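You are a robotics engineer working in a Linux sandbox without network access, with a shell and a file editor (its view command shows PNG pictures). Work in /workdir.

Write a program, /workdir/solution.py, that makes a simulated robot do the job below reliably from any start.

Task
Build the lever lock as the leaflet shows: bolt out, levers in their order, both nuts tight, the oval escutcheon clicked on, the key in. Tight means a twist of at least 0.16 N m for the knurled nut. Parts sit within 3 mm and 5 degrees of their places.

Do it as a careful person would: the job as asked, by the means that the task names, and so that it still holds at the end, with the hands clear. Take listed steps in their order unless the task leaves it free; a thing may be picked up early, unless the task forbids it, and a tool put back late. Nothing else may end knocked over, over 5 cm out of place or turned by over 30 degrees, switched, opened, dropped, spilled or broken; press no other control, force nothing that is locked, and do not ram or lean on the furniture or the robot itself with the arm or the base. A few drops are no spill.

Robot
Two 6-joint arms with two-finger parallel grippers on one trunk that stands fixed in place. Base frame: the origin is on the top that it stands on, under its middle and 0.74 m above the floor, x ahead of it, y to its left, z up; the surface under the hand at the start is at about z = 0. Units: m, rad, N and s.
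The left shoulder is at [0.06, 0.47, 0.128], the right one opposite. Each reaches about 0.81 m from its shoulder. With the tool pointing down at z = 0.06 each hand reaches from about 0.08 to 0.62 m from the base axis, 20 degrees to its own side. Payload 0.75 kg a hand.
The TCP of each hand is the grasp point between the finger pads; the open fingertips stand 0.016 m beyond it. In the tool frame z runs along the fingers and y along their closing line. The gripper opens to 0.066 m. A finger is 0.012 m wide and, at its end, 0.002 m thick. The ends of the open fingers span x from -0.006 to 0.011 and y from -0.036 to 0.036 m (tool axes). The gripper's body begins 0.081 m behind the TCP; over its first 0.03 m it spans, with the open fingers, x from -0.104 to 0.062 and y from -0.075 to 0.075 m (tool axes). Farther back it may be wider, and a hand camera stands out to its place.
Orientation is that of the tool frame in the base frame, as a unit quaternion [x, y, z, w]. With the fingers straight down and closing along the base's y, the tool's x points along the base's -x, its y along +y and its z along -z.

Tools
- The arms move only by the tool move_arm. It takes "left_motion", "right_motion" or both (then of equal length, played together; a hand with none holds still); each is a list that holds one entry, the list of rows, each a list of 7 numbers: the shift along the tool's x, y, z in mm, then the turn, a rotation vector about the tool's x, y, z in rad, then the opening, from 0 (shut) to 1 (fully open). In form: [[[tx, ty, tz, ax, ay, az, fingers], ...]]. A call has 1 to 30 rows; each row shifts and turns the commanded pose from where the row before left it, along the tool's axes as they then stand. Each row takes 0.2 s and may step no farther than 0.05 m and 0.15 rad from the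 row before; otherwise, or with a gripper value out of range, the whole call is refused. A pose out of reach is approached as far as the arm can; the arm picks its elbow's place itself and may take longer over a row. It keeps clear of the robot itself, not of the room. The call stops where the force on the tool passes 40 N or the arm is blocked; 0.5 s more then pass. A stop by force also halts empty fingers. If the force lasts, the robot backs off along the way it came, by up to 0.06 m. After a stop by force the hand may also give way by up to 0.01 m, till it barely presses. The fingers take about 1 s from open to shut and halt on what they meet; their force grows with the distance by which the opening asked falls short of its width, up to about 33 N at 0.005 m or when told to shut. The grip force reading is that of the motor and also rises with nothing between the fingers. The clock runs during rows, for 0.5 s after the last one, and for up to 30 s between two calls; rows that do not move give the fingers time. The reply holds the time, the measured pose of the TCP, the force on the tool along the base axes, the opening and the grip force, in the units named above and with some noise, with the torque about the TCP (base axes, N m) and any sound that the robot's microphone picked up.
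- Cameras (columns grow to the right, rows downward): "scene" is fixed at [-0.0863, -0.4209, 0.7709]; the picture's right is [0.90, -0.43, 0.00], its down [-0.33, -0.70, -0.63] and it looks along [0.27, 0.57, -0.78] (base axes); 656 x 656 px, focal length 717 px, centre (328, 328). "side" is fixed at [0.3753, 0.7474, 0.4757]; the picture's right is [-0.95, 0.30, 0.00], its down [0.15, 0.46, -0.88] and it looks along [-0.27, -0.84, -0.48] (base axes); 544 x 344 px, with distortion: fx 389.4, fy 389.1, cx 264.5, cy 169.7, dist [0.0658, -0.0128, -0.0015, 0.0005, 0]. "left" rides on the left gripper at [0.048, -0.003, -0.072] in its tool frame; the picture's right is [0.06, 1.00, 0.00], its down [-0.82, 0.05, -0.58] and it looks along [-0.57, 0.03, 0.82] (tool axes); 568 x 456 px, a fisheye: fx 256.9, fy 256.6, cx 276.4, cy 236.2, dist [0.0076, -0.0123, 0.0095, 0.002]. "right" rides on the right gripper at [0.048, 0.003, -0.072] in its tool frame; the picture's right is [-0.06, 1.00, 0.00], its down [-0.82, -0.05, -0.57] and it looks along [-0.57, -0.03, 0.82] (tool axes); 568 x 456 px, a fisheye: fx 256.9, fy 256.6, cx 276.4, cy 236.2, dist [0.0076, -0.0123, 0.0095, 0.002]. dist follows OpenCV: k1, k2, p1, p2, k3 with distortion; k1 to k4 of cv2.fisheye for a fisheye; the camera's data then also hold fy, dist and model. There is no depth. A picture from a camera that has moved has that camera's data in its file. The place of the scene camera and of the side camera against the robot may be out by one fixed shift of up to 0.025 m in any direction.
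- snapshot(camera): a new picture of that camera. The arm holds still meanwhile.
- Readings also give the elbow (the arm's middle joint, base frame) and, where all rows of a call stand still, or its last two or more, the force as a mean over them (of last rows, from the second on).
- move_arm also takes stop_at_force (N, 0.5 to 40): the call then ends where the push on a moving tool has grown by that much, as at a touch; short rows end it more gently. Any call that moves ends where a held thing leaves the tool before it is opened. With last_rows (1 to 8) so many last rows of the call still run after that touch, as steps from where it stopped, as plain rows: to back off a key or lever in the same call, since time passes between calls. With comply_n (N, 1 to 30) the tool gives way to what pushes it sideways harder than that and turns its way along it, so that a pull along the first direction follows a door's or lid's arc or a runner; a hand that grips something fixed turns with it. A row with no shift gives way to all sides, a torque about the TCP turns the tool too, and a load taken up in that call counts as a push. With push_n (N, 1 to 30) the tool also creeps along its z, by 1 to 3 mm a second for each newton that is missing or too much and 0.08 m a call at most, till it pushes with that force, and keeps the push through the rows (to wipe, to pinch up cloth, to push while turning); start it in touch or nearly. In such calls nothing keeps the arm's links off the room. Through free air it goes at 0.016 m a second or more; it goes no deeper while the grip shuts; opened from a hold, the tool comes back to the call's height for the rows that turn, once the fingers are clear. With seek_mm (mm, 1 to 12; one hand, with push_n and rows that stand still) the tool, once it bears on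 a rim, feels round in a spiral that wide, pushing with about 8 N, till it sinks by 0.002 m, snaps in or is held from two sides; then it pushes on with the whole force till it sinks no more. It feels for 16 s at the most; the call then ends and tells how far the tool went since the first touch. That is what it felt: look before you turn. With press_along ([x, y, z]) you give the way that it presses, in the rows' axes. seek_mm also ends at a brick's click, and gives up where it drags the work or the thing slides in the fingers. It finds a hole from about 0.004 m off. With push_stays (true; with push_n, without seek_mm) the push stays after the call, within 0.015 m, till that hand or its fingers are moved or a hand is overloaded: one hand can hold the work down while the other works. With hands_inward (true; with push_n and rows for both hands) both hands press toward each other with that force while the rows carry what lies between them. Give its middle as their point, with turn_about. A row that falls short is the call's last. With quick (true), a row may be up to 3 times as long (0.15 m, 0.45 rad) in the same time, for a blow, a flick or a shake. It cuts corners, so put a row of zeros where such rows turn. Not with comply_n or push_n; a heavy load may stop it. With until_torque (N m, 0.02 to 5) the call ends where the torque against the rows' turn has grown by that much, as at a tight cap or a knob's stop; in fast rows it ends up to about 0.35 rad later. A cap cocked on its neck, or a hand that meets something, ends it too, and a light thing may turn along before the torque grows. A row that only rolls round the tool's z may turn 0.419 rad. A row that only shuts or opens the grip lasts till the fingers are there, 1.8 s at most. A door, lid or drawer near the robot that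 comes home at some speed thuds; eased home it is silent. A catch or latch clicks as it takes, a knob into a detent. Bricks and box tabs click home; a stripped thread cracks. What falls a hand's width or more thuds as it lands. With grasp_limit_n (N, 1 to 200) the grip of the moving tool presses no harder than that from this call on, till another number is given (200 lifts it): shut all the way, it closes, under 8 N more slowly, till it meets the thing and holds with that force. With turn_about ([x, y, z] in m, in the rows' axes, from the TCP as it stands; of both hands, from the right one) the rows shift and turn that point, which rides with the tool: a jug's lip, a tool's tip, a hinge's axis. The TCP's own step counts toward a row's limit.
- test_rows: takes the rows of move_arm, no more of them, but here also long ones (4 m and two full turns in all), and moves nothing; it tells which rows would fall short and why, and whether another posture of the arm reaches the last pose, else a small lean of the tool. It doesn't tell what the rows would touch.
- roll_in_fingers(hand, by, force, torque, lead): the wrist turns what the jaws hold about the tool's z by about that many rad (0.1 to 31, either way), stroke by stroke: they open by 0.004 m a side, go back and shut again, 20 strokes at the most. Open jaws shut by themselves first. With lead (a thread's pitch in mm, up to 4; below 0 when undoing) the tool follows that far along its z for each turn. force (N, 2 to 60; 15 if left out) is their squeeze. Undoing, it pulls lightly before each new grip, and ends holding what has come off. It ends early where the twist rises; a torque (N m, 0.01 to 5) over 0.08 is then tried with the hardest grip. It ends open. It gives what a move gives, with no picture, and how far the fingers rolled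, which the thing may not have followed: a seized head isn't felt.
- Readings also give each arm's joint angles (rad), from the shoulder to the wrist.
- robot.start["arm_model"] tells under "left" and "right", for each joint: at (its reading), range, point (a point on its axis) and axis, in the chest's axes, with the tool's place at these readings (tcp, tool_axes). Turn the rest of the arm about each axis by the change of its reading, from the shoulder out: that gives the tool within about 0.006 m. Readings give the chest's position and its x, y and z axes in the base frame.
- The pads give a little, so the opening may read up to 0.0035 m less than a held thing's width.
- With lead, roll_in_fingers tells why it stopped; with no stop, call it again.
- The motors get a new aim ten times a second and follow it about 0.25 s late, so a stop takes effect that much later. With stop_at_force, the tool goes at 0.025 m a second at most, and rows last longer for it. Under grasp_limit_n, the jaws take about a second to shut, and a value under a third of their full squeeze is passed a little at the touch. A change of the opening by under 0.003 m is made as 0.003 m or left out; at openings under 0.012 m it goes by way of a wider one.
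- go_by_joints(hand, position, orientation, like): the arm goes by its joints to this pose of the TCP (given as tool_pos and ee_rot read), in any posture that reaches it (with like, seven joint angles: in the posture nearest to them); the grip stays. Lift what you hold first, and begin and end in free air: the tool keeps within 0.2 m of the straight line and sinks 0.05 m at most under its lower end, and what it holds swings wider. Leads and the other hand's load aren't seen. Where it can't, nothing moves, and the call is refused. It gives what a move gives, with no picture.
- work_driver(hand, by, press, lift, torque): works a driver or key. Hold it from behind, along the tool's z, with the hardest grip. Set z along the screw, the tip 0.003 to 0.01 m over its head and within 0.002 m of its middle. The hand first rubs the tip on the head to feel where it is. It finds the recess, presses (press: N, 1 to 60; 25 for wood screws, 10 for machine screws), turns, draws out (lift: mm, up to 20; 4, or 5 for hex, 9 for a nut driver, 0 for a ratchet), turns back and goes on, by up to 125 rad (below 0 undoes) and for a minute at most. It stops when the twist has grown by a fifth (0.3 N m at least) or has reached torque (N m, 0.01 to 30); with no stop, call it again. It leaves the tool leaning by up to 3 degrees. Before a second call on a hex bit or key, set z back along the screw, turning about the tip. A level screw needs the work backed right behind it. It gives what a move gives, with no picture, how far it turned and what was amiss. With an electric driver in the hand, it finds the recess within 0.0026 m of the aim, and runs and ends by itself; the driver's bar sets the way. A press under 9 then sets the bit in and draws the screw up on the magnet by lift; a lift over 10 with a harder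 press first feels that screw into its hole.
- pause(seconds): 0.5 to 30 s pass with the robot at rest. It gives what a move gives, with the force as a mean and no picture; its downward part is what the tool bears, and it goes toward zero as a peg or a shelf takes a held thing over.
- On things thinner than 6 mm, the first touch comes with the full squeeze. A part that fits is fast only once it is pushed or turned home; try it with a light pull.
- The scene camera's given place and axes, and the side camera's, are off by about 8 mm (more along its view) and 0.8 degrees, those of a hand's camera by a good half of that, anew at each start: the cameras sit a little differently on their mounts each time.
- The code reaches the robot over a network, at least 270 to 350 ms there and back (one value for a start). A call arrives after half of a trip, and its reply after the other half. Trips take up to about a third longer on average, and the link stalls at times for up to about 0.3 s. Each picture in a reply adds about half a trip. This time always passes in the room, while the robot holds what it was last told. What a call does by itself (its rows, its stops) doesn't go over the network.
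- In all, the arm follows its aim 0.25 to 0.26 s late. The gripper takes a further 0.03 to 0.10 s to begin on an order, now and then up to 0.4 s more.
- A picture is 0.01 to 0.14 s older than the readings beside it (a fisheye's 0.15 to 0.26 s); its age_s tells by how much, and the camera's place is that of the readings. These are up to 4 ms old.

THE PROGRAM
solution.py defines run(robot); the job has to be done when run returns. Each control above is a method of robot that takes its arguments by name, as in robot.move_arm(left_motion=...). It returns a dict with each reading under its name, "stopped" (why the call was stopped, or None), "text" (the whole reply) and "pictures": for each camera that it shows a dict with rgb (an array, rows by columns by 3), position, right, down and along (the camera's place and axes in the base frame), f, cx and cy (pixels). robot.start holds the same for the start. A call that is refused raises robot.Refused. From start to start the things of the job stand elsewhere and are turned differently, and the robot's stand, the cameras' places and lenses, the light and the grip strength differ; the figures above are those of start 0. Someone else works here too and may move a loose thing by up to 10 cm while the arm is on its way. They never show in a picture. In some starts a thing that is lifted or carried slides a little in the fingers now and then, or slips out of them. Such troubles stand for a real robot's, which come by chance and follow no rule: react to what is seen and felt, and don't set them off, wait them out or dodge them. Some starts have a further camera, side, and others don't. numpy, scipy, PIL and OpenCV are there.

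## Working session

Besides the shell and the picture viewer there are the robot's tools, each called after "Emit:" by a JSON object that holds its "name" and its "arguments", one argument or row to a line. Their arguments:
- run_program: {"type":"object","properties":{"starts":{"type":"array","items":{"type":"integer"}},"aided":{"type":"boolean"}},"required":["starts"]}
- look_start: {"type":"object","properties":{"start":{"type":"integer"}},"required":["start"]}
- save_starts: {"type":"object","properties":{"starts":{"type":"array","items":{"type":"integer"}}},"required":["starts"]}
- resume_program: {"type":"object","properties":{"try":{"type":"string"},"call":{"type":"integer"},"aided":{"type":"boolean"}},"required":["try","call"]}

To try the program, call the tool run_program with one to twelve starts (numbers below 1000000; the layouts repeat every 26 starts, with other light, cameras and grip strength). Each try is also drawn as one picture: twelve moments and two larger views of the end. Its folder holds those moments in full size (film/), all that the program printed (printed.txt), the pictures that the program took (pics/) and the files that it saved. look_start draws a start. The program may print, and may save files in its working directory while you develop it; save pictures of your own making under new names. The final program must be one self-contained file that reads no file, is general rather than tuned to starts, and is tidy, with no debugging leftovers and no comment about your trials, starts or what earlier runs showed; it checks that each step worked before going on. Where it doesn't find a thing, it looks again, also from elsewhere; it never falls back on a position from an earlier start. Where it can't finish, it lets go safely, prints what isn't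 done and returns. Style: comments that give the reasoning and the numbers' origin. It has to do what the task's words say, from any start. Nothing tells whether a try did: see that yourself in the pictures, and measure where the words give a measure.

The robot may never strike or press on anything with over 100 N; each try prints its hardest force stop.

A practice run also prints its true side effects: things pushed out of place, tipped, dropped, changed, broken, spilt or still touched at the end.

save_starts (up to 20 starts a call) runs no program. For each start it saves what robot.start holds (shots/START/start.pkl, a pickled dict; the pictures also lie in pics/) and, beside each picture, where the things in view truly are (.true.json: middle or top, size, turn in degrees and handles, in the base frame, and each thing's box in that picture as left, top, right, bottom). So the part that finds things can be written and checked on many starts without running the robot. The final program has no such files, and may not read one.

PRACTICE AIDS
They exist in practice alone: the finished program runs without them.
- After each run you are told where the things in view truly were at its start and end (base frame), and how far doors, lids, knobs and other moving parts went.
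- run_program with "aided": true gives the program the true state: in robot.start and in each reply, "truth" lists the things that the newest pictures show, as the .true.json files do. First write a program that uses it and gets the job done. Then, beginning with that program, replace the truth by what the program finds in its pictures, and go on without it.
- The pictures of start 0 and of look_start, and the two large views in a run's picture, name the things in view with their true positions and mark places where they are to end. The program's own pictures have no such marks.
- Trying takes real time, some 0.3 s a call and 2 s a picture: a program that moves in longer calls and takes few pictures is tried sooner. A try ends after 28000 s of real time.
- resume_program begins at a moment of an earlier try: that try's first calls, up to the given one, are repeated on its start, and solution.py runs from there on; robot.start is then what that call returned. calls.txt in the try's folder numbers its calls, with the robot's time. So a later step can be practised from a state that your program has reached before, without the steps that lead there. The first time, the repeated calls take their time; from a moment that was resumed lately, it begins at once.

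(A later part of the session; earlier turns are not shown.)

```bash
cd /workdir; cat src/e_parts.py; cat s35.py m2.py dev.py
```

```text
# --------------------------------------------------------------------------------------
# The kit, measured in close hand pictures. The world frame has its origin under the middle
# of the case, on the board; the bolt shoots along +y. Each part's own axes are those of the
# world once it is in its place.
# --------------------------------------------------------------------------------------

TABLE = -12.0                       # the board is 12 mm thick
BOARD = (-141, 129, -300, 300)
FLOOR, RIM = 3.0, 23.0              # heights of the case's floor and of its walls
PIVOT, KEYHOLE, BOSS = (22, -34), (-10, 8), (-16.5, 7.9)
STUDS = [(41, 49), (-34, -48)]
STUD_TOP, PIVOT_TOP = 36.0, 33.0
THREAD, PITCH = 5.5, 0.8            # a nut slides down its stud to this height, and is screwed from there
HOLDER = (-76, -250)                # the hole of the key's holder
PLATE, LEVER = 3.0, 2.5             # thickness of the bolt's plate and of a lever
CAP = 2.0                           # and of the cap's plate
LEAFLET = (193, 420, 265)           # how far it leans back, its width and its height


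def case_prisms():
    wall = [(35.6, 62), (48.5, 62), (50, 60.5), (50, -60.5), (48.5, -62), (-48.5, -62), (-50, -60.5), (-50, 60.5),
            (-48.5, 62), (8.4, 62), (8.4, 59), (-47, 59), (-47, -59), (47, -59), (47, 59), (35.6, 59)]
    prisms = [Prism(wall, FLOOR, RIM), Prism(rounded_box(-50, 50, -62, 62, 2), 0, FLOOR, rims=""),
              Prism(oval(*KEYHOLE, 5.8), FLOOR, 7, [oval(*KEYHOLE, 3)], rims="t"),
              Prism(oval(*PIVOT, 3), FLOOR, 30, rims=""), Prism(oval(*PIVOT, 1.8), 30, PIVOT_TOP, rims="t"),
              Prism(box(36.75, 38.5, -27.8, 7.8), FLOOR, 11.2, rims="tb")]
    for stud in STUDS:
        prisms += [Prism(oval(*stud, 4.1), FLOOR, RIM, rims="t"), Prism(oval(*stud, 2.5), RIM, STUD_TOP, rims="ts")]
    for side in (1, -1):            # the ward block's two pins, and the two ends of the comb's pocket
        prisms += [Prism(oval(-34, 8 + 18 * side, 2.35), FLOOR, 15.5, rims=""),
                   Prism(oval(-34, 8 + 18 * side, 1.3), 15.5, 18, rims="t")]
        end = np.array([(47, 22.85), (38.5, 22.85), (38.5, 17.8), (36.75, 17.8), (36.75, 24.6), (47, 24.6)])
        prisms.append(Prism(end * (1, side) + (0, -10), FLOOR, 19))
    return prisms


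def fixture_prisms():
    """The case, the blocks that hold it, the key's holder and the board's label."""
    corner = np.array([(50, 48), (59, 48), (59, 71), (38, 71), (38, 62), (50, 62)])
    return case_prisms() + [Prism(corner * (a, b), 0, 9, rims="") for a in (1, -1) for b in (1, -1)] + [
        Prism(box(-19, 15, -12, 12) + HOLDER, 0, 26, [box(-14.5, 3.2, -3.2, 3.2) + HOLDER], rims=""),
        Prism(box(-138, -123.5, 195.5, 293), -1, 0, rims="t", sparse=2)]


def board_prisms():
    """The board, two pegs, and the stands of the escutcheon and of the levers."""
    stands = [block + (x, y) for block in (box(-8, 10.5, 5, 15), box(-12, 12, 51.5, 59.5))
              for x in (69, -6, -81) for y in (120, 225)] + [box(-113.5, -99.3, -155, -115)]
    return [Prism(box(*BOARD), TABLE, 0, rims="tb", sparse=3), *(Prism(block, 0, 10, rims="") for block in stands),
            *(Prism(oval(x, -262, 2, corners=8), 0, 7, rims="") for x in (14, 75))]


class Grip:
    """The pads close along `axis` on a part that is `width` wide there, their tips 3 mm beyond
    `centre`. The hand may pitch about that axis, and stay up to `give` mm higher to keep
    clear. A grip that is not `final` only serves to turn the part over or to move it; one
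    with a `cost` is a second choice. The tips keep `clear` mm off the ground; for a thin part
    that is below zero, and they come down on the ground lightly."""

    def __init__(self, centre, axis, width, give, pitches=(0,), final=True, pad=PAD, cost=0, clear=0.7):
        self.width, self.give, self.final, self.cost, self.clear = width, give, final, cost, clear
        across = turn(Z, 90 * axis[0]) @ turn(X, 90 * axis[2]) @ turn(Y, 90 * axis[2])
        self.holds = [pose(centre) @ turn(axis, pitch) @ across @ turn(Z, yaw) @ DOWN @ shift(-pad, 0, 3 - TIP)
                      for pitch in pitches for yaw in (0, 180)]


ANY_PITCH, SOME_PITCH = np.arange(-180, 180, 7.5), np.arange(-50, 51, 10)


class Part:
    """`seat` is its place in the lock; it first meets the lock `entry` mm above that, and may be
    let go `drop` mm above it. It shows its `colour` round the point `mark`. `alike` are moves
    after which it is the same, `rests` the ways that it can lie on a flat top, and `falls` more
    such ways, which only a fall brings about. From its `brinks` it topples over upright."""

    def __init__(self, name, shape, colour, seat, grips, entry, drop, mark=None, alike=(), rests=(), falls=(), brinks=()):
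        self.name, self.shape, self.colour, self.seat = name, shape, colour, seat
        self.grips, self.entry, self.drop = grips, entry, drop
        self.mark = shape.middle if mark is None else np.array(mark, float)
        self.alike, self.usual_rests = [np.eye(4), *alike], [np.eye(4), *rests]
        self.falls, self.brinks = list(falls), list(brinks)
        self.close_up = shape       # its shape with all that shows while it is in the hand
        self.cover = shape          # the shape behind which the case is not to be looked for
        # The cap hides what the hands take their bearings by, and the escutcheon may lie on a rim.
        self.pinned = name not in ("cap", "escutcheon")
        self.pose = None            # where it was seen last
        self.placed = False         # on or in the lock, though perhaps not yet fast
        self.upset = False          # something went wrong with it, so it may lie anyhow
        self.failures = []          # tool poses at which it could not be taken

    @property
    def rests(self):
        return self.usual_rests + self.falls * self.upset

    def lying(self, turned, spot, level):
        """Its pose when it is turned that way, with its mark over the spot, on a top at that level."""
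        x, y, _ = carry(turned, self.mark)
        return shift(spot[0] - x, spot[1] - y, level - carry(turned, self.shape.corners)[:, 2].min()) @ turned

    def nearest_rest(self, T):
        """What is left of that pose once the nearest way of lying flat is taken out of it."""
        return min((T @ alike @ inverse(rest) for rest in self.rests for alike in self.alike), key=tilt_of)

    def levelled(self, T):
        """That pose; if it is within 4 degrees of lying flat, it is made to lie quite flat."""
        left, middle = self.nearest_rest(T), pose(carry(T, self.shape.middle))
        return middle @ turn(np.cross(left[:3, 2], Z), tilt_of(left)) @ inverse(middle) @ T if tilt_of(left) < 4 else T

    def apart(self, A, B):
        """How far two poses of it differ: (mm, degrees)."""
        middle = pose(self.shape.middle)
        return min((gap(A @ alike @ middle, B @ middle) for alike in self.alike), key=lambda both: both[1])

    def is_seated(self, T, pinned):
        """Whether that pose is down in its place; if not `pinned`, to within a few mm."""
        aside, high, askew = (1.8, 1.5, 4) if pinned else (6, 4, 12)
        middle = pose(self.shape.middle)
        offs = [as_step(inverse(self.seat @ alike @ middle) @ T @ middle) for alike in self.alike]
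        return any(np.hypot(*off[:2]) < aside and off[2] < high and np.abs(off[3:5]).max() < askew
                   and (abs(off[5]) < askew or len(offs) > 2) for off in offs)

    @property
    def middle(self):
        return carry(self.pose, self.shape.middle)


def brink(axis, end):
    """A thin part's pose when it is raised by 72 degrees about one of its ends."""
    return pose(end) @ turn(axis, 72) @ pose(-np.array(end))


def comb():
    # Six bright leaves, one for each lever, show on both sides and leave a dark strip below.
    # From afar they run together, and only their common outline is seen.
    body, corners = [Prism(box(-3.6, 3.6, -22, 22), 0, 19)], box(-20.3, 20.3, 3.1, 17.4)
    gaps = [((-20.3, z), (20.3, z)) for leaf in range(5) for z in np.array([4.7, 5.75]) + leaf * LEVER]
    outline, stripes = ([((3.85 * side, *a), (3.85 * side, *b), side * X) for side in (1, -1) for a, b in lines]
                        for lines in (list(zip(corners, np.roll(corners, 1, 0))), gaps))
    part = Part("spring comb", Shape(body, outline, 1.5), "blued", shift(42.75, -10, FLOOR),
                [Grip((-2.6, 0, 16), Y, 44, 1), Grip((0, 0, 10), Y, 44, 4.5, ANY_PITCH, False),
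                 Grip((0, 0, 10), X, 7.7, 4, final=False), Grip((0, 0, 9.5), Z, 19, 2, (0, 180), False)],
                16, 4, alike=[turn(Z, 180)], rests=[turn(Y, 90)])
    part.close_up = Shape(body, outline + stripes, 1.5)
    return part


def ward():
    half = np.array([(-6, 23), (-5, 24), (15, 24), (16, 23), (16, 13.2), (12.6, 11), (8.7, 4.2)])
    outline = np.vstack([half, half[::-1] * (1, -1)])
    shape = Shape([Prism(outline, 0, 16, [oval(0, y, 2.65, corners=16) for y in (18, -18)])], spacing=1.5)
    return Part("ward block", shape, "brass", shift(-34, 8, FLOOR),
                [Grip((4, 0, 10), Y, 48, 3), Grip((5, 0, 8), Y, 48, 4, ANY_PITCH, False),
                 *(Grip((5, y, 9), X, 22, 3, SOME_PITCH, False) for y in (18, -18))], 15, 2,
                rests=[turn(Y, 90), turn(Y, -90)])


def bolt():
    plate = [(13, -7.3), (13, 70), (-13, 70), (-13, 46), (-8, 46), (-8, 37.3), (-13, 37.3), (-13, -7.3)]
    shape = Shape([Prism(plate, 0, 4, [box(-3.5, 3.5, -3.8, 14.8)], rims="t"), Prism(box(-13, 13, 70, 110), 0, 18),
                   Prism(box(-2, 2, 46, 50), 4, 25.5, rims="ts")], spacing=1.5)
    return Part("bolt", shape, "brass", shift(*PIVOT, FLOOR),
                [Grip((0, 90, 11), Y, 40, 3), Grip((0, 105, 12), X, 26, 2),
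                 Grip((0, 90, 9), Y, 40, 3, ANY_PITCH, False), Grip((0, 85, 9), X, 26, 4, SOME_PITCH, False)],
                PIVOT_TOP - FLOOR, 2, (0, 90, 8), rests=[turn(Y, 90), turn(Y, -90)], falls=[turn(X, 172)])


def lever(colour, level, belly, slot):
    """The levers differ in how far their belly stands out and in where the gate's slot is."""
    outline = [(14, 20), (14, 61), (-12, 61), (-belly, 56), (2.9 - belly, 42), (-belly, 28), (-12, 20),
               (-9.1, -4), (-4, -9), (4, -9), (10, -4)]
    gate = [(side * x + (slot if x < 2 else 0), y) for side in (1, -1) for x, y in
            [(4.3, 33.1), (4.3, 38.8), (1.6, 38.8), (1.6, 45.1), (4.3, 45.1), (4.3, 51)][::side]]
    shape = Shape([Prism(outline, 0, LEVER, [oval(0, 0, 3.3), gate], rims="f")],
                  [((14, 27.8, z), (-belly, 27.8, z), out) for z, out in ((LEVER, Z), (0, -Z))], 1.5)
    height = FLOOR + PLATE + level * LEVER
    # The fingers have the most room in the case at its head. Near its shoulder, though, an arm
    # can only get at the other end. It may drop the last bit once it is on the bolt's stump.
    places = [((14 - belly) / 2, 57.5, 14 + belly, 0), (0.7, 2, 22, 7), ((14 - belly) / 2, 28, 14 + belly, 2)]
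    grips = [Grip((x, y, -0.5), X, width, 4, SOME_PITCH[1:-1], cost=cost, clear=-1.2) for x, y, width, cost in places[:2]]
    grips += [Grip((x, y, 1.2), X, width, 4, ANY_PITCH, False, cost=cost / 2, clear=-1.2) for x, y, width, cost in places]
    return Part(colour + " lever", shape, colour, shift(*PIVOT, height), grips, PIVOT_TOP - height, min(26 - height, 10),
                (0, 13, LEVER), falls=[turn(X, 180)], brinks=[brink(X, (0, -9, 0)), brink(-X, (0, 61, 0))])


def cap():
    a = np.radians(np.linspace(-140, 140, 17))
    keyhole = np.vstack([3.1 * np.c_[np.cos(a), np.sin(a)], [(-2.6, 1.85), (-14.8, 1.85), (-14.8, -1.85), (-2.6, -1.85)]])
    holes = [oval(*stud, 2.9) for stud in STUDS] + [oval(*PIVOT, 3.7), box(18.6, 25.5, -1.9, 17.9)]
    shape = Shape([Prism(rounded_box(-50, 50, -62, 62, 3), 0, CAP, holes, rims="t"),
                   Prism(oval(*BOSS, 31.4, 18.9, 32), CAP, 13, [keyhole + KEYHOLE]),
                   Prism(oval(*BOSS, 31.4, 18.9, 32), 13, 15, [oval(*BOSS, 29, 17.2, 32)], rims="t")])
    part = Part("cap", shape, "steel", shift(z=RIM), [Grip((*BOSS, 8), Y, 40, 3)], STUD_TOP - RIM, 1, (0, 0, CAP))
    # Its holes would be mistaken for the tops of the pins that stand through them.
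    part.cover = Shape([Prism(rounded_box(-50, 50, -62, 62, 3), 0, 14)])
    return part


def nut(stud):
    hole = [oval(0, 0, 2.7, corners=16)]
    shape = Shape([Prism(oval(0, 0, 11.7), 5, 14, hole), Prism(oval(0, 0, 5.5, corners=16), 0, 5, hole)], spacing=1.5)
    # The final grip has the nut on the tool's own axis, about which the wrist will turn it.
    return Part("nut", shape, "brass", shift(*stud, RIM + CAP),
                [Grip((0, 0, 9.5), Y, 23.4, 1.5, pad=0), Grip((0, 0, 9.5), Y, 23.4, 3, ANY_PITCH, False),
                 Grip((0, 0, 7), Z, 14, 2, final=False)],
                STUD_TOP - RIM - CAP, 0, alike=[turn(Z, a) for a in range(15, 360, 15)],
                rests=[turn(Y, 90), turn(Y, 180)], falls=[turn(Y, 39)])


def escutcheon():
    # A thin, shiny dome: only its rim and its slot show steadily. That the slot lies higher than
    # the rim is all that tells which way up it is.
    rim, top, slot = oval(0, 0, 28.2, 16.6, 32), oval(0, 0, 17, 7.5), rounded_box(-9.8, 9.8, -3.3, 3.3, 2.5)
    lines = [((*a, z), (*b, z), out) for ring, z, out in ((rim, 1, Z), (rim, 0, -Z), (slot, 3.5, Z), (slot, 3.4, -Z))
             for a, b in zip(ring, np.roll(ring, 1, 0))]
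    shape = Shape([Prism(rim, 0, 1, [top], rims=""), Prism(top, 3.4, 3.5, [slot], rims="")], lines, 1.5)
    grips = [Grip((0, 0, 1), Y, 33, 3, clear=-1.2), Grip((0, 0, 1), X, 56.4, 3, cost=4, clear=-1.2),
             Grip((0, 0, 1.5), Y, 33, 4, ANY_PITCH, False, clear=-1.2)]
    return Part("escutcheon", shape, "steel", shift(*BOSS, RIM + 13), grips, 2, 5, alike=[turn(Z, 180)],
                falls=[turn(X, 180)], brinks=[brink(Y, (28.2, 0, 0))])


def key():
    shape = Shape([Prism(oval(0, 0, 2.65, corners=16), 0, 57, rims="bs"),
                   Prism(oval(0, 70, 14, corners=32), -1.9, 1.9, [oval(0, 70, 7.7)], turn(X, 90)),
                   Prism(box(-13.2, -2, -1.2, 1.2), 5.5, 17)], spacing=1.5)
    grip = Grip((0, 0, 70), X, 28, 5, ANY_PITCH)
    # From straight above, the hand's camera would see the ring alone and not where the tip is.
    grip.holds = [hold for hold in grip.holds if abs(carry(hold, (48, 0, -72))[1]) > 40]
    grips = [grip, Grip((0, 0, 45), X, 5.3, 2, (90, -90), False, cost=3, clear=-1.2)]
    return Part("key", shape, "steel", shift(*KEYHOLE, FLOOR), grips, RIM + 17.5 - FLOOR, 3, (0, 0, 60),
                rests=[turn(X, 90), turn(X, -90)], falls=[turn(Y, -90), turn(Y, 81)])


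def kit():
    """The parts in the order of the leaflet's steps."""
    levers = [("red", 19.0, -1.4), ("white", 13.2, 1.6), ("blue", 16.1, 0.1),
              ("black", 21.0, -2.4), ("green", 14.6, 0.8), ("purple", 17.6, -0.7)]
    return [comb(), ward(), bolt(), *(lever(colour, level, *cut) for level, (colour, *cut) in enumerate(levers)),
            cap(), *map(nut, STUDS), escutcheon(), key()]
# failed states: examine, then plan; draws the fingers
from s24 import *
ims=[]
for a in sys.argv[2:]:
    s,n=a.split(':'); run=f'024_start{s}' if '_' not in s else s; n=int(n); L=log(run); name=L[n]['tag']
    ns=[i+1 for i in range(n,min(n+60,len(L))) if 'cam' in L[i] and L[i]['hold'] is None and any(t['name']==tname(name) for t in L[i]['rep']['truth'])][:1]
    fs,sc,p=rep(run,name,ns,L=L); p.pose=p.levelled(fs[0].pose); t0=time.time(); t=plan(sc,p)
    v=viewof(L[ns[0]-1]); v.free[:]=1; items=[(p.shape,p.pose)]
    if t is None: print('   NONE')
    else:
        tool=p.pose@t.alike@t.hold; kind='direct' if t.put is None and t.grip.final else 'clear' if t.put is None else 'stage'
        print(f'   {kind} {t.arm.hand} c{t.cost:.1f} w{t.grip.width:.1f} open{t.opening:.1f} lean{lean_of(tool):.0f} roll{np.degrees(np.arcsin(tool[2,1])):.0f} tipz{carry(tool,(PAD,0,TIP))[2]:.1f} {time.time()-t0:.0f}s',flush=True)
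        items.append((Shape([],[((-1.8,s*t.opening/2,TIP),(8.1,s*t.opening/2,TIP),unit(carry(inverse(tool),v.eye))) for s in (1,-1)],0.5),tool))
    items.append((WORLD,np.eye(4)))
    u=v.project(p.middle); k=60*257/np.linalg.norm(p.middle-v.eye)
    im=overlay(v,items,3,(max(u[0]-k,0),max(u[1]-k,0),u[0]+k,u[1]+k)); ims.append(cv2.resize(im,(400,400),interpolation=cv2.INTER_AREA))
pickle.dump(ims,open('v/p%s.pkl'%sys.argv[1],'wb'))
import pickle,numpy as np,cv2
ims=pickle.load(open('v/p0.pkl','rb'))+pickle.load(open('v/p1.pkl','rb'))
while len(ims)%4: ims.append(ims[0]*0)
cv2.imwrite('v/a.png',np.vstack([np.hstack(ims[i:i+4]) for i in range(0,len(ims),4)]))
import pickle,glob,sys,os
_src=sorted(glob.glob('/workdir/src/[a-y]_*.py'))
for _f in _src: exec(compile(open(_f).read(),_f,'exec'))
from mont import mont
from logs import pics,bgr
np.set_printoptions(precision=2, suppress=True, linewidth=170)
def rect(v,T,x0,x1,y0,y1,sc=8,grid=10):
    """top view of plane z=0 of frame T; picture up = +x, left = +y"""
    xs=np.arange(x1,x0,-1/sc); ys=np.arange(y1,y0,-1/sc)
    P=np.stack([*np.meshgrid(xs,ys,indexing='ij'),np.zeros((len(xs),len(ys)))],-1)
    im=v.sample(v.rgb,v.project(carry(T,P)),cv2.INTER_CUBIC)
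    im=np.ascontiguousarray(np.clip(im,0,255).astype(np.uint8)[:,:,::-1])
    if grid:
        o=im.copy()
        for x in np.arange(np.ceil(x0/grid)*grid,x1,grid):
            r=int(round((x1-x)*sc)); cv2.line(o,(0,r),(im.shape[1],r),(0,0,255),1); cv2.putText(im,str(int(x)),(0,r-2),0,0.45,(255,255,0),1)
        for y in np.arange(np.ceil(y0/grid)*grid,y1,grid):
            c=int(round((y1-y)*sc)); cv2.line(o,(c,0),(c,im.shape[0]),(0,0,255),1); cv2.putText(im,str(int(y)),(c+2,12),0,0.45,(255,255,0),1)
        im=cv2.addWeighted(im,0.7,o,0.3,0)
    return im
def overlay(v,items,sc=3,crop=None,rot=True,pad=15):
    im=cv2.resize(np.clip(v.rgb,0,255).astype(np.uint8)[:,:,::-1],None,fx=sc,fy=sc,interpolation=cv2.INTER_CUBIC)
    allp=[]
    cols=[(0,0,255),(255,0,255),(0,255,0),(255,255,0),(0,255,255)]
    for k,(sh,T) in enumerate(items):
        s=sh.seen_from(carry(inverse(T),v.eye))
        uv=v.project(carry(T,sh.points[s]))
        if k==0: allp=uv
        for u in uv: cv2.circle(im,tuple(int(round(c*4)) for c in np.clip((u+0.5)*sc-0.5,-1e4,1e4)),4,cols[k%5],-1,cv2.LINE_AA,2)
    if crop is True:
        lo=np.maximum(allp.min(0)-pad,0);hi=allp.max(0)+pad; crop=(lo[0],lo[1],hi[0],hi[1])
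    if crop is not None:
        x0,y0,x1,y1=[int(c*sc) for c in crop]; im=im[y0:y1,x0:x1]
    return cv2.rotate(im,cv2.ROTATE_180) if rot else im
def zoom(v,crop,sc=4,grid=20):
    x0,y0,x1,y1=crop
    im=cv2.resize(np.clip(v.rgb[y0:y1,x0:x1],0,255).astype(np.uint8)[:,:,::-1],None,fx=sc,fy=sc,interpolation=cv2.INTER_CUBIC)
    for x in range(-(-x0//grid)*grid,x1,grid):
        c=int((x-x0+0.5)*sc); cv2.putText(im,str(x),(c+2,12),0,0.45,(255,255,0),1)
        for y in range(-(-y0//grid)*grid,y1,grid):
            r=int((y-y0+0.5)*sc); cv2.drawMarker(im,(c,r),(0,0,255),cv2.MARKER_CROSS,7)
    for y in range(-(-y0//grid)*grid,y1,grid):
        cv2.putText(im,str(y),(0,int((y-y0+0.5)*sc)-2),0,0.45,(255,255,0),1)
    return im
def dark_mask(v,th=62):
    """crude finger mask for offline work"""
    g=cv2.GaussianBlur(v.rgb,(0,0),1.0)
    m=((g.max(2)<th)&((g[...,1]-g[...,0])<4)).astype(np.uint8)
    m=cv2.morphologyEx(m,cv2.MORPH_OPEN,np.ones((5,5),np.uint8))
    n,l=cv2.connectedComponents(m)
    keep=set(l[:,0])|set(l[:,-1])|set(l[-1]); keep.discard(0)
    return np.isin(l,list(keep))
def common_mask(V,th=0.85):
    med=np.percentile(np.array([v.rgb.max(2) for v in V]),75,axis=0)
    m=(med<75).astype(np.uint8)
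    m=cv2.dilate(m,np.ones((7,7),np.uint8))
    for v in V: v.free[m>0]=0
def bundle(make,params,free,obs,rounds=(2,1.5,1.5),fixpose=False,verbose=True,psig=3.0,slack=None,skip=()):
    """make(params,counts)->Shape ; obs: list of [view,T,others]; refines params[free] and each T"""
    p0=dict(params); params=dict(params); glare=np.zeros(len(obs)); T0=[o[1].copy() for o in obs]
    for reach in rounds:
        S=make(params,None)
        dS=[]
        for k in free:
            q=dict(params); q[k]+=0.02; dS.append((make(q,S.counts).points-S.points)/0.02)
        dS=np.array(dS).reshape(len(free),len(S.points),3)
        tr=[]
        for v,T,oth in obs:
            idx,px,n,w=v.outline(S,T,oth); off,f,sg=v.trace(px,n,reach)
            tr.append((idx,n,(px*n).sum(1)+off,w*f,sg))
        dp=np.zeros(len(free)); N=len(free)+7*len(obs)
        for it in range(5):
            H=np.zeros((N,N)); g=np.zeros(N); rms=[]
            pts=S.points+np.tensordot(dp,dS,1)
            for j,(o,(idx,n,aim,w,sg)) in enumerate(zip(obs,tr)):
                v,T,_=o; P=pts[idx]; at=v.project(carry(T,P))
                ac=np.stack([((v.project(carry(T,P+0.05*a))-at)*n).sum(1) for a in (X,Y,Z)],1)/0.05
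                J=np.c_[(dS[:,idx]*ac).sum(2).T,ac,np.radians(np.cross(P,ac)),-sg]
                r=aim-(at*n).sum(1)+glare[j]*sg
                ww=w/(1+(r/(0.3*reach+0.1))**2)**2
                ii=np.r_[np.arange(len(free)),len(free)+7*j+np.arange(7)]
                H[np.ix_(ii,ii)]+=J.T@(J*ww[:,None]); g[ii]+=J.T@(ww*r)
                sl=np.r_[[1e-3]*6 if fixpose else (slack if slack is not None else [50]*6),0.4]
                jj=ii[-7:]; H[jj,jj]+=1/sl**2; g[jj]-=np.r_[as_step(inverse(T0[j])@T),glare[j]]/sl**2
                rms.append(np.sqrt((ww*r*r).sum()/max(ww.sum(),1e-6)))
            for i,k in enumerate(free):
                H[i,i]+=1/psig**2; g[i]-=(params[k]+dp[i]-p0[k])/psig**2
            st=np.linalg.solve(H,g); dp+=st[:len(free)]
            for j,o in enumerate(obs):
                s=st[len(free)+7*j:][:7]; o[1]=o[1]@as_pose(s[:6]); glare[j]+=s[6]
        for i,k in enumerate(free): params[k]+=dp[i]
    sg=np.sqrt(np.diag(np.linalg.inv(H)))
    if verbose:
        print(' '.join(f"{k}={params[k]:.2f}({sg[i]:.2f})" for i,k in enumerate(free)))
        print('rms',np.array(rms),'glare',glare)
    return params
def tool(rep,h='left'): return pose(1000*np.array(rep[h+'_tool_pos']),Rotation.from_quat(rep[h+'_ee_rot']).as_matrix())
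def joints(rep,h='left'): return np.array(rep[h+'_joint angles'])[MOVING]
def startof(s): return pickle.load(open(f'/workdir/shots/{s}/start.pkl','rb'))
def plot(series,size=(560,380),title=''):
    """series: list of (x,y) arrays"""
    im=np.full((size[1],size[0],3),255,np.uint8); xs=np.concatenate([s[0] for s in series]); ys=np.concatenate([s[1] for s in series])
    x0,x1,y0,y1=xs.min(),xs.max(),np.nanmin(ys),np.nanmax(ys); x1+=1e-9; y1+=1e-9
    f=lambda x,y:(int(45+(x-x0)/(x1-x0)*(size[0]-55)),int(size[1]-25-(y-y0)/(y1-y0)*(size[1]-50)))
    def ticks(a,b):
        st=10**np.floor(np.log10((b-a)/4)); st*=[m for m in (1,2,5,10) if (b-a)/st/m<9][0]; return np.arange(np.ceil(a/st)*st,b,st)
    for t in ticks(x0,x1): cv2.line(im,f(t,y0),f(t,y1),(220,220,220)); cv2.putText(im,'%g'%round(t,6),(f(t,y0)[0]-10,size[1]-8),0,.4,(0,0,0))
    for t in ticks(y0,y1): cv2.line(im,f(x0,t),f(x1,t),(220,220,220)); cv2.putText(im,'%g'%round(t,6),(2,f(x0,t)[1]+4),0,.4,(0,0,0))
    for k,(x,y) in enumerate(series):
        c=[(200,0,0),(0,0,220),(0,150,0),(180,0,180),(0,150,200),(0,0,0)][k%6]
        for i in range(len(x)):
            cv2.circle(im,f(x[i],y[i]),2,c,-1)
            if i: cv2.line(im,f(x[i-1],y[i-1]),f(x[i],y[i]),c,1,cv2.LINE_AA)
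    cv2.putText(im,title,(50,15),0,.5,(0,0,0)); return im
def handviews(run,hand=None,pick=None):
    """calibrated views: returns list of (tag,hand,view,last,mount); view.pose = read tool @ true mount"""
    P=pics(run); M={}; out=[]
    for c in ('left','right'):
        Q=[p for p in P if p[1]==c and p[3][c+'_opening']>0.045]
        fs=[]
        for tag,_,p,last in Q[::max(1,len(Q)//4)]:
            v=View(p); f=find_fingers(v,tool(last,c),last[c+'_opening']*1000); fs.append((f.support,inverse(f.pose)@v.pose))
        if fs: M[c]=max(fs,key=lambda x:x[0])[1]
    for i,(tag,c,p,last) in enumerate(P):
        if c not in M or (hand and c!=hand) or (pick is not None and i not in pick): continue
        v=View(p); v.given=v.pose; T=tool(last,c); v.pose=T@M[c]; blank_fingers(v,T,last[c+'_opening']*1000)
        out.append((tag,c,v,last,M[c]))
    return out
def log(run):
    if isinstance(run,int): run=os.path.basename(sorted(glob.glob('/workdir/runs/%03d_*'%run))[0])
    return pickle.load(open(f'/workdir/runs/{run}/log.pkl','rb'))
def viewof(e):
    (c,p),=e['rep']['pictures'].items()
    v=View({**p,'rgb':cv2.imdecode(p['rgb'],1)})
    if 'cam' in e: v.pose=e['cam'].copy(); blank_fingers(v,e['tool'],e['opening'])
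    return v
def img(v,sc=1): return cv2.rotate(cv2.resize(v.rgb.astype(np.uint8)[:,:,::-1],None,fx=sc,fy=sc,interpolation=cv2.INTER_CUBIC),cv2.ROTATE_180)
KIT=kit(); WORLD=Shape(fixture_prisms()+board_prisms())
def show(e,sc=2,crop=None,world=False):
    v=viewof(e); items=[(KIT[i].shape,T) for i,T,s in e.get('fits',[])]
    if world or not items: items.append((WORLD,np.eye(4)))
    return overlay(v,items,sc,crop,pad=40)
def views(run): return [(e,viewof(e)) for e in log(run) if 'cam' in e]
NAMES={'bolt':'lock bolt','cap':'lock cap','nut':'knurled nut','escutcheon':'oval escutcheon','key':'six-lever key'}
def tname(n): return NAMES.get(n,n.replace(' lever','-tipped lever'))
def truths(L):
    """name -> list of (centre in world, yaw, tilt), first seen in the log"""
    T={}
    for e in L:
        for t in e['rep'].get('truth') or []:
            l=T.setdefault(t['name'],[])
            if (t['name']=='knurled nut' and all(np.linalg.norm(np.array(t['centre'])-u['centre'])>0.01 for u in l)) or not l: l.append(t)
    C=np.r_[np.array(T['lever lock case'][0]['centre'][:2])*1000,12]
    return {n:[(np.array(t['centre'])*1000-C,wrap(t['yaw']+90),t.get('tilt',0)) for t in l] for n,l in T.items()}
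def crop_at(v,P,r=30,size=240):
    u=v.project(P); d=np.linalg.norm(P-v.eye); k=r*257/d
    if not v.is_free(u[None])[0]: return None
    M=np.array([[-2*k/size,0,u[0]+k],[0,-2*k/size,u[1]+k]])
    return cv2.warpAffine(v.rgb.astype(np.uint8)[:,:,::-1].copy(),M,(size,size),flags=cv2.INTER_CUBIC|cv2.WARP_INVERSE_MAP)
RUNS=[f'013_start{s}' for s in range(6)]+[f'014_start{s}' for s in (6,13,15,18,19,20,21,28,29,30)]
class FakeRobot:
    def __init__(s,n): s.start=startof(n if os.path.exists(f'/workdir/shots/{n}') else n%26)
def offline(run):
    L=log(run); n=int(run.split('start')[1]); sc=Scene(FakeRobot(n)); V=[(e,viewof(e)) for e in L if 'cam' in e]
    for a in sc.arms:
        E=[e for e,v in V if e['hand']==a.hand]
        if E: e=E[0]; a.mount=e['mount']; a.state[:3]=0; 
    C=np.array((211,80,12) if n%26 in (0,1,6,10,11,13,20,22,23,24) else (261,130,12))
    for a in sc.arms: a.state[:3]=-C
    return sc,V,truths(L)
def state_at(run,n,L=None):
    """the Scene as it was at call number n (1-based, as in the notes)"""
    L=L or log(run); s=int(run.split('start')[1]); sc=Scene(FakeRobot(s))
    for e in L[:n]:
        if 'cam' in e:
            a=sc.left if e['hand']=='left' else sc.right
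            a.mount=e['mount']; a.state=e['state'].copy(); a.q_seen=e['q'].copy(); sc.leaflet=e['leaflet']
            for p,T in zip(sc.parts,e['parts']): p.pose=None if T is None else T.copy()
            for i,T,_ in e['fits']: sc.parts[i].pose=T.copy()
        if 'left_tool_pos' in e['rep']:
            for a in sc.arms: a.read(e['rep'])
    return sc
```

```bash
cd /workdir; cat src/m_handling.py src/n_steps.py
```

```text
# --------------------------------------------------------------------------------------
# Handling
# --------------------------------------------------------------------------------------

# How far a part may be from where it is expected: mm along and degrees about x, y and z.
AT_REST = (5, 5, 2, 1.5, 1.5, 6)
JUST_SEEN = (1.5, 1.5, 1.5, 1, 1, 2)
ON_ITS_PINS = (0.5, 0.5, 4, 2, 2, 3)
ON_A_RIM = (3, 3, 1.5, 3, 3, 5)
IN_HAND = (1, 0.7, 1, 1, 2, 1.5)        # in the tool's axes, at the pads
SLID = (6, 1, 6, 3, 10, 3)
TWISTED = (8, 2, 6, 6, 10, 10)


def slid_poses(view, shape, T, pads, others, twists):
    """For each swing of a held part about the pads and each twist, the likeliest slide between them."""
    shifts = grid(np.arange(-9, 9.1, 0.75), [0], np.arange(-5, 9.1, 0.7)) @ pads[:3, :3].T
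    for twist, angle in itertools.product(twists, (0, 3, -3, 6, -6, 10, -10, 14, -14, 19, -19, 24, -24, 30, -30)):
        swung = pads @ turn(Y, angle) @ turn(Z, twist) @ inverse(pads) @ T
        outline = index, pixels, _, weights = view.outline(shape, swung, others)
        if len(index):
            slides = view.project(carry(swung, shape.points[index]) + shifts[:, None]) - pixels
            scores = view.matches(outline, slides, 1) / weights.sum() - 0.005 * np.linalg.norm(shifts, axis=1)
            yield pose(shifts[scores.argmax()]) @ swung


def check_hand(scene, arm):
    """Sees how the part sits in the fingers. It is taken to sit as before, unless it is seen
    clearly better once it has slid between the pads or swung about them. Tells whether it is
    made out well enough to go by."""
    part = arm.held
    if not arm.holds:
        raise Trouble("the %s slipped out of the fingers" % part.name)
    view, others = scene.look(arm), scene.things(part)
    pads, prior = arm.tool @ shift(PAD, 0, TIP - 3), arm.tool @ inverse(arm.anchor)
    firm = doubt(IN_HAND, inverse(prior) @ pads)
    found = fit(part.shape, part.pose, [view], firm, prior=prior, others=others)
    # Where its sides are not parallel, a slide twists it too, and the pads come nearer together.
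    twisted = part.name != "key" and (abs(arm.opening - arm.anchor_opening) > 0.5 or found.support < 0.55)
    loose = doubt(TWISTED if twisted else SLID, inverse(prior) @ pads)
    part.pose = found.pose
    if part.name == "key":          # its round bow rolls between the pads at a touch
        rolls = {a: shift(z=70) @ turn(Y, a) @ shift(z=-70) for a in range(-30, 31, 1)}
        roll = rolls[max(rolls, key=lambda a: view.evidence(part.shape, part.pose @ rolls[a], others) - abs(a))]
        arm.anchor, prior = inverse(roll) @ arm.anchor, prior @ roll
        part.pose = fit(part.shape, part.pose @ roll, [view], firm, prior=prior, others=others).pose
    best = view.evidence(part.close_up, part.pose, others)
    best += 30 + 0.3 * max(best, 0)
    for T in slid_poses(view, part.close_up, prior, pads, others, (0, 5, -5, 10, -10) if twisted else (0,)):
        T = fit(part.close_up, T, [view], loose, (3, 2, 1.5)[not twisted:], prior, others).pose
        mm, degrees = gap(pads, T @ inverse(prior) @ pads)
        evidence = view.evidence(part.close_up, T, others) - 3 * mm - 2 * degrees
        if evidence > best:
            best, part.pose = evidence, T
            arm.anchor, arm.anchor_opening = inverse(T) @ arm.tool, arm.opening
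    arm.hold = inverse(part.pose) @ arm.tool
    return part.name == "key" or fit(part.shape, part.pose, [view], firm, (1.5,), others=others).support > 0.48


def check_place(scene, arm, part, first):
    """Sees where exactly the part lies under the hand; gives by how much (mm, degrees) that differs."""
    view = scene.look(arm)
    found = scene.track(part, [view], part.pose, *((AT_REST, 24) if first else (JUST_SEEN, 8)))
    if first:
        rate(part, found, [Foreground(view, scene.ground())], scene.relief(part), scene.things(part))
    # From close by, the upright key mirrors what is round it, so that few of its edges show.
    if found.rating < PLAUSIBLE - 0.1 and found.support < (0.3 if in_holder(part, found.pose) else 0.55):
        raise Trouble("the %s is not where it was" % part.name)
    before, part.pose = part.pose, part.levelled(found.pose)
    return part.apart(before, part.pose)


def pick(scene, part, take):
    arm = take.arm
    part.pose, arm.fingers = part.pose @ take.alike, take.opening
    for _ in range(3):
        scene.travel(arm, above(part.pose @ take.hold, LOOK))
        if max(check_place(scene, arm, part, True)) < 8:
            break
    arm.reach(above(part.pose @ take.hold, 12), 2.2)
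    check_place(scene, arm, part, False)
    relief = scene.relief(part)
    rise = relief.rise(relief.settled(part.shape, part.pose) @ take.hold, (take.grip.width - 2, take.opening))
    tool = above(part.pose @ take.hold, np.clip(rise + take.grip.clear, 0, 2))
    if all(arm.reach(tool, within, stride=6) > within + 1.5 for within in (1.0, 1.5, 2.0)):
        raise Trouble("the fingers do not get down beside the " + part.name)
    # The pads will centre the part between them and turn it square to them.
    miss = as_step(inverse(part.pose @ take.hold) @ arm.tool)
    arm.grip(0)
    arm.held, arm.anchor_opening = part, arm.opening
    arm.width = arm.opening + 1 if take.rough else take.grip.width
    arm.hold = arm.anchor = take.hold @ as_pose(miss * (1, 0, 1, 0, 1, 0))
    if not arm.holds:
        raise Trouble("the grip missed the " + part.name)
    arm.reach(above(arm.tool, 40 if in_holder(part, part.pose) else 20), stride=8)
    check_hand(scene, arm)
    arm.anchor = arm.hold


def withdraw(arm, height=35):
    """Takes the hand straight up, as far towards that height as it reaches."""
    target = next(filter(arm.line, (above(arm.tool, share * height) for share in (1, 0.75, 0.5, 0.25))), None)
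    if target is not None:
        arm.reach(target, 5, stride=10)


def let_go(scene, arm, spare):
    scene.carry_along(arm)
    arm.grip(arm.width + spare)
    arm.held = None
    withdraw(arm)
    arm.grip(WIDEST)


def set_down(scene, arm, put):
    part = arm.held
    scene.travel(arm, above(put @ arm.hold, 12))
    check_hand(scene, arm)
    tool = put @ arm.hold
    arm.reach(above(tool, 5), 1.5)
    arm.reach(above(tool, max(scene.relief(part).rise(tool, (arm.width - 3, arm.width + 10)), -1)), stride=3, touching=True)
    let_go(scene, arm, 10)
    part.pose = put


def fetch(scene, part):
    """Gets the part into a hand, held so that it can be seated; gives that arm, or None if the
    part has fallen into its place."""
    for _ in range(7):
        # The first pictures, from afar, are only trusted for a part that can lie but one way.
        sure = not part.upset and part.pose is not None and (len(part.rests) == 1 or in_holder(part, part.pose))
        take = plan(scene, part) if sure else None
        if take is None:
            find(scene, part)
            if part.is_seated(part.pose, part.pinned):
                return None
            take = plan(scene, part)
        if take is None:
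            raise Trouble("no way to take the " + part.name)
        part.failures.append(part.pose @ take.alike @ take.hold)
        pick(scene, part, take)
        part.failures.pop()
        if take.rough:
            part.upset = True
            get_rid_of(scene, take.arm)
        elif take.put is not None:
            set_down(scene, take.arm, take.put)
            part.pose = take.ends
        else:
            return take.arm
    raise Trouble("the %s does not come to lie upright" % part.name)


def wiggle(arm, seat, hold, radius):
    """Rubs a part over its seat, at the height at which it is held up and with a light push, in
    circles that grow and shrink, so that it finds its way in."""
    # Levelling a tilted part must not press it down; and a push far from the pads would tip it.
    level, path = shift(z=max((arm.tool - seat @ hold)[2, 3], (arm.tool @ inverse(hold) - seat)[2, 3])) @ seat, []
    newtons = 2 if np.hypot(*carry(hold, (PAD, 0, TIP))[:2]) > 40 else 4
    for a in np.linspace(0, 10 * np.pi, 51):
        size = radius * np.sin(a / 10)
        at = level @ shift(size * np.cos(a), size * np.sin(a)) @ turn(Z, 0.7 * size * np.sin(0.6 * a))
        path.append(arm.solve(at @ hold, arm.q, 0.1))
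    if all(q is not None for q in path):
        arm.follow(np.array(path) + arm.push(newtons), stride=radius, touching=True)


def align(scene, arm, hover):
    """Brings the held part to the pose over its seat, as exactly as friction allows."""
    for _ in range(6 if arm.held.name == "key" else 3):
        arm.reach(hover @ arm.hold, 0.8)
        clear = check_hand(scene, arm)
        off = as_step(inverse(hover) @ arm.held.pose)
        if clear and np.hypot(*off[:2]) < 0.9 and np.abs(off[3:]).max() < 1:
            return
    if not clear:
        raise Trouble("it is not clear how the %s sits in the fingers" % arm.held.name)


def sink(scene, arm, seat, height):
    """Lowers the held part to that height over its seat; tells whether it got there."""
    part, aim = arm.held, shift(z=height) @ seat
    short = 7 if part.name == "key" and height < 6 else 1.5         # a key that far in slides the rest by itself
    for radius in (0,) if part.name == "key" else (0, 1.4, 2.4):      # rubbing would only lever the key round
        if radius:
            wiggle(arm, seat, arm.hold, radius)
        arm.reach(aim @ arm.hold, stride=4, touching=True)
        check_hand(scene, arm)
        off = as_step(inverse(aim) @ part.pose)
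        if off[2] < short and np.hypot(*off[3:5]) < 3:
            return True
    return False


def lead_in(scene, arm):
    """Takes the held part over its pins or into its hole, down to where it is let go."""
    part = arm.held
    for _ in range(8 if part.name == "key" else 5):
        cost, seat, drop = seating(arm, part, arm.hold, arm.width, scene.relief(part), 1.5)
        if cost == np.inf:
            raise Trouble("the %s cannot be seated as it is held" % part.name)
        hover = shift(z=part.entry + (3 if arm is scene.left else 6)) @ seat
        if part.name == "cap":      # it will hide the case, so the hand takes its bearings beside it
            scene.travel(arm, shift(0, -50, 5) @ hover @ arm.hold)
            scene.look(arm)
        if max(gap(part.pose, hover)) > 8:
            scene.travel(arm, shift(z=5) @ hover @ arm.hold)
            check_hand(scene, arm)
        align(scene, arm, hover)
        if part.name == "nut":      # it only goes as far as the thread's start
            drop = THREAD
        heights = [h for h in (part.entry - 7, part.entry - 16) if h > drop + 3] + [drop]
        if all(sink(scene, arm, seat, height) for height in heights):
            return seat, drop
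        arm.reach(shift(z=hover[2, 3] - part.pose[2, 3]) @ arm.tool, 3, stride=6)
        check_hand(scene, arm)
    raise Trouble("the %s does not go in" % part.name)


def get_rid_of(scene, arm):
    """Sets the held part down: the key into its holder if it can, anything else on a free place,
    as nearly flat as the hand can lay it, or in the last resort right where it is."""
    part, relief = arm.held, scene.relief(arm.held, planning=True)
    if part.name == "key" and lean_of(arm.hold) < 65 and strain(arm, shift(*HOLDER) @ arm.hold, 40) < np.inf:
        scene.travel(arm, shift(*HOLDER, 36) @ arm.hold)
        for _ in range(4):
            align(scene, arm, shift(*HOLDER, 30))
            if sink(scene, arm, shift(*HOLDER), 20) and sink(scene, arm, shift(*HOLDER), 2):
                return let_go(scene, arm, 12)
            arm.reach(above(arm.tool, 10), 3)
    rests, turned = part.usual_rests[1:] if part.name == "key" else part.rests, pose(axes=part.pose[:3, :3])
    left = min((turned @ inverse(rest) for rest in rests), key=tilt_of)
    tipped = turn(np.cross(left[:3, 2], Z), min(tilt_of(left), 25)) @ turned       # so that it topples flat
    options = [(setting(arm, put, arm.hold, arm.width, relief, 15) + gap(put, part.pose)[1] / 30 + extra, put)
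               for rest, extra in [(rest, 0) for rest in rests] + [(tipped, 4), (turned, 10)]
               for put in stages(part, rest, relief)]
    for cost, put in sorted(options, key=lambda option: option[0])[:20:4]:
        with contextlib.suppress(NoWay):
            if cost < np.inf:
                return set_down(scene, arm, put)
    arm.reach(relief.lowered(part.shape, part.pose) @ arm.hold, stride=4, touching=True)
    let_go(scene, arm, 10)


def put_away(scene, arm):
    """After trouble: frees the hand, and sets down what it still holds."""
    part = arm.held
    scene.carry_along(arm)
    if arm.holds:
        withdraw(arm, max(RIM + 20 - carry(part.pose, part.shape.corners)[:, 2].min(), 1))
        check_hand(scene, arm)
        get_rid_of(scene, arm)
    elif arm not in scene.parked:
        if part:                    # it will have fallen straight down
            part.pose = scene.relief(part).lowered(part.shape, part.pose)
        arm.held = None
        arm.grip(max(arm.opening + 4, arm.fingers))
        if arm.tool[2, 3] < 65:
            withdraw(arm, 70 - arm.tool[2, 3])

# --------------------------------------------------------------------------------------
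# The leaflet's steps
# --------------------------------------------------------------------------------------

TWIST = 0.25                        # N m; 0.16 is asked for, and the reading is good to about 0.05


def check_seat(scene, arm, part, pinned):
    """Makes sure that the part is down in its place; if one picture leaves doubt, by more.
    Gives the pose at which it is seen."""
    seat = min((part.seat @ alike for alike in part.alike), key=lambda T: gap(T, part.pose)[1])
    views = []
    for view in itertools.chain([scene.look(arm)], looks(scene, carry(seat, part.shape.middle), 62)):
        views.append(view)
        found = scene.track(part, views, seat, *((ON_ITS_PINS, 8) if pinned else (ON_A_RIM, 16)))
        # The edges might be those of the lever below or of the comb's pocket, but not the colour.
        colour = own_colour(part, found.pose, [Foreground(view, scene.ground())], scene.things(part))
        part.pose, part.placed = found.pose, found.support > 0.45 and colour > 0.12 and part.is_seated(found.pose, pinned)
        if part.placed:
            part.pose = seat
            return found.pose
        if len(views) == 3:
            break
    raise Trouble("the %s is not down in its place" % part.name)


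def place(scene, arm, part):
    """From the hand into the lock. A nut stays in the fingers, on top of its stud."""
    if arm is None:                 # it seems to have got there by itself
        scene.use(scene.left)
        check_seat(scene, scene.left, part, part.pinned)
        return
    seat, drop = lead_in(scene, arm)
    arm.heard = ""
    if part.name == "nut":
        arm.held, part.placed = None, True
        return
    if part.name == "bolt":
        # The levers' gates only go over its stump if it is right out, with its slot's end at the pivot.
        arm.reach(shift(0, 1.2, drop) @ seat @ arm.hold, stride=2, touching=True)
    let_go(scene, arm, 12 if part.name in ("cap", "key") else 3)       # there is little room in the case
    if part.name != "escutcheon":
        check_seat(scene, arm, part, part.pinned)


def screw_down(scene, nut):
    """Rolls the nut down its stud, about six turns, till it holds against the twist and a further
    try gets no farther than the pads slip."""
    arm, width, has_held = scene.left, nut.grips[0].width, False
    for _ in range(6):
        # The hand wanders a little with each stroke, so it is set true on the stud before each call.
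        on_stud = shift(z=nut.pose[2, 3] - nut.seat[2, 3]) @ nut.seat
        tool = on_stud @ turn(Z, yaw_of(arm.tool @ DOWN)) @ nut.grips[0].holds[0]
        if gap(arm.tool, tool)[0] > 10:
            arm.fingers = width + 12
            scene.travel(arm, above(tool, 15))
        if arm.fingers > 0:
            arm.reach(tool, 1.0, stride=4)
        reply = arm.read(scene.robot.roll_in_fingers(hand=arm.hand, by=20, force=15, lead=PITCH, torque=TWIST))
        arm.fingers, arm.slack = arm.opening, np.zeros(6)
        if arm.opening < width + 4:     # a tight nut can lever the fingers off, so that they shut
            arm.grip(width + 12)
        sunk = min(reply["fingers rolled"] * PITCH / (2 * np.pi), on_stud[2, 3] - nut.seat[2, 3])
        found = scene.track(nut, [scene.look(arm)], shift(z=-sunk) @ on_stud, ON_ITS_PINS, 8)
        nut.pose, nut.placed = found.pose, found.support > 0.4
        if not nut.placed:
            raise Trouble("the nut has come off its stud")
        if has_held and reply["fingers rolled"] < 4:
            withdraw(arm)
            arm.grip(WIDEST)
            try:
                return check_seat(scene, arm, nut, pinned=True)
            finally:                # it is on its thread, whatever is seen
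                nut.placed = True
        has_held = "torque asked for" in (reply["stopped"] or "")
    raise Trouble("the nut does not come tight")


def click_on(scene, part):
    """The escutcheon may lie on the rim of its recess, which is only 0.7 mm wider all round. Two
    fingertips, set beside the ends of its slot, rub it in lightly and then press till it snaps."""
    arm = scene.left
    seen = check_seat(scene, arm, part, pinned=False)
    tips = min((downward(0, 0, 3, yaw) @ shift(-PAD, 0, -TIP) for yaw in (90, -90)),
               key=lambda T: strain(arm, part.pose @ T, 30) + gap(part.pose @ T, arm.tool)[1] / 90)
    if "snap" not in arm.heard:
        arm.fingers, on_it = 27, shift(*seen[:2, 3], part.seat[2, 3]) @ turn(Z, yaw_of(seen)) @ tips
        scene.travel(arm, above(on_it, 12))
        scene.look(arm)
        arm.reach(above(on_it, 4), 1.0)
        arm.reach(above(on_it, -1.5), stride=3, touching=True)
        wiggle(arm, part.pose, tips, 3)
        for newtons in (15, 22, 28, 34):
            if "snap" not in arm.heard:
                arm.press(newtons)
        withdraw(arm)
        arm.grip(WIDEST)
    if "snap" not in arm.heard:
        raise Trouble("the escutcheon does not click on")
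    check_seat(scene, arm, part, pinned=True)


def assemble(scene, part):
    """One step, taken up again from wherever the part has got to if something goes wrong."""
    for _ in range(12):
        try:
            for arm in scene.arms if part.upset else ():
                put_away(scene, arm)
            if not part.placed:
                place(scene, fetch(scene, part), part)
            if part.name == "nut":
                screw_down(scene, part)
            if part.name == "escutcheon":
                click_on(scene, part)
            return True
        except Trouble as trouble:
            print("Trouble:", trouble)
            part.upset = True
    return False


def run(robot):
    scene = Scene(robot)
    to_do = list(scene.parts)
    try:
        survey(scene)
        while to_do and assemble(scene, to_do[0]):
            part = to_do.pop(0)
            if part.name == "cap":
                scene.fix(part)
    except (Trouble, robot.Refused) as trouble:
        print("Trouble:", trouble)
    for arm in scene.arms:
        try:
            put_away(scene, arm)
            scene.park(arm)
        except (Trouble, robot.Refused) as trouble:
            print("Trouble:", trouble)
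    print("Not done: " + ", ".join(part.name for part in to_do) if to_do else "The lock is built.")
```

```bash
cd /workdir; cat s24.py s30.py sec.sh; python3 s30.py 025 | grep -i key
```

```text
# replay examine with upset on logged snapshots
from dev import *
import time
def rep(run,name,ns,upset=True,L=None):
    L=L or log(run); sc=state_at(run,ns[0],L); p=[p for p in sc.parts if p.name==name][0]; p.upset=upset
    if name in('escutcheon','key'): sc.fix(sc.parts[9]) if sc.parts[9].pose is None or True else 0
    F=[]
    for n in ns:
        e=L[n-1]; F.append(Foreground(viewof(e),sc.ground()))
        T=[t for t in e['rep']['truth'] if t['name']==tname(name)]
        C=[t for x in L for t in x['rep'].get('truth') or [] if t['name']=='lever lock case'][0]
        m=np.array(T[0]['centre'])*1000-np.r_[np.array(C['centre'][:2])*1000,12]
        t0=time.time(); hint=p.pose
        spot=carry(hint,p.mark) if hint is not None and np.linalg.norm(p.middle-m)<25 else m
        fs=examine(p,spot,F,sc.relief(p),sc.things(p),[hint] if hint is not None else [])
        b=fs[0]; rv=[f for f in fs if p.apart(f.pose,b.pose)[1]>30][:1]
        print(run,n,name,'true',m.round(),T[0]['tilt'],'| best',round(b.rating,2),round(b.support,2),'t%.0f'%tilt_of(b.pose),(carry(b.pose,p.shape.middle)-m).round(1),'rival',[(round(f.rating,2),int(tilt_of(f.pose))) for f in rv],'%.0fs'%(time.time()-t0),flush=True)
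    return fs,sc,p
if __name__=='__main__':
    rep(sys.argv[1],sys.argv[2],[int(a) for a in sys.argv[3].split(',')])
# list drops: where it came to lie (truth), calls used, troubles
from dev import *
import re
for d in sorted(glob.glob('runs/%s_*'%sys.argv[1])):
    run=os.path.basename(d); L=log(run); N=open(d+'/notes.txt').read().split('\n')
    marks=[(int(re.match(r'\[(\d+)',l)[1]),l) for l in N if '=====' in l]+[(len(L),'')]
    C=None
    for l in N:
        m=re.match(r'\[(\d+)\] DROP (.*?) \[(.*?)\]',l)
        if not m: continue
        n=int(m[1]); end=min(k for k,_ in marks if k>n); at=np.array(m[3].split(),float); t=None
        for e in L[:end]:
            for x in e['rep'].get('truth') or []:
                if x['name']=='lever lock case' and (C is None or e is L[min(n,len(L)-1)]): C=np.r_[np.array(x['centre'][:2])*1000,12]
        for e in L[n+2:end]:
            T=[x for x in e['rep'].get('truth') or [] if x['name']==tname(m[2])]
            if T: t=min(T,key=lambda x:np.linalg.norm(np.array(x['centre'])*1000-C-at)); break
        tr=sum('PRINT Trouble' in x and n<int(x[1:x.index(']')])<=end for x in N if x.startswith('['))
        print(run[9:],n,m[2],at.round().astype(int),'->',None if t is None else (np.array(t['centre'])*1000-C).round().astype(int),t and f"y{wrap(t['yaw']+90):.0f} t{t['tilt']}",'calls',end-n,'!'*(tr-1))
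#!/bin/bash
# sec.sh run from to [grep -v pattern]
awk -v a=$2 -v b=$3 '{n=substr($1,2,length($1)-2)+0; if (n>=a && n<=b) print}' runs/$1/notes.txt | grep -Ev "${4:-world}" | sed 's/  */ /g' | cut -c1-${5:-170}
110 266 key [ -9 -14  97] -> [  4 -74  24] y-92 t112 calls 328 !!!!!!!!!!!
118 229 key [ -64 -233   81] -> [-108 -214    3] y11 t90 calls 108 !!!!!!!!!!!
119 332 key [ -8 -77 100] -> [-63 -86   3] y-52 t90 calls 245 !!!!!!!!!!!
124 187 key [-11 -13  98] -> [ -7 -86  17] y-173 t112 calls 119 !!!!!!!!!!!
```

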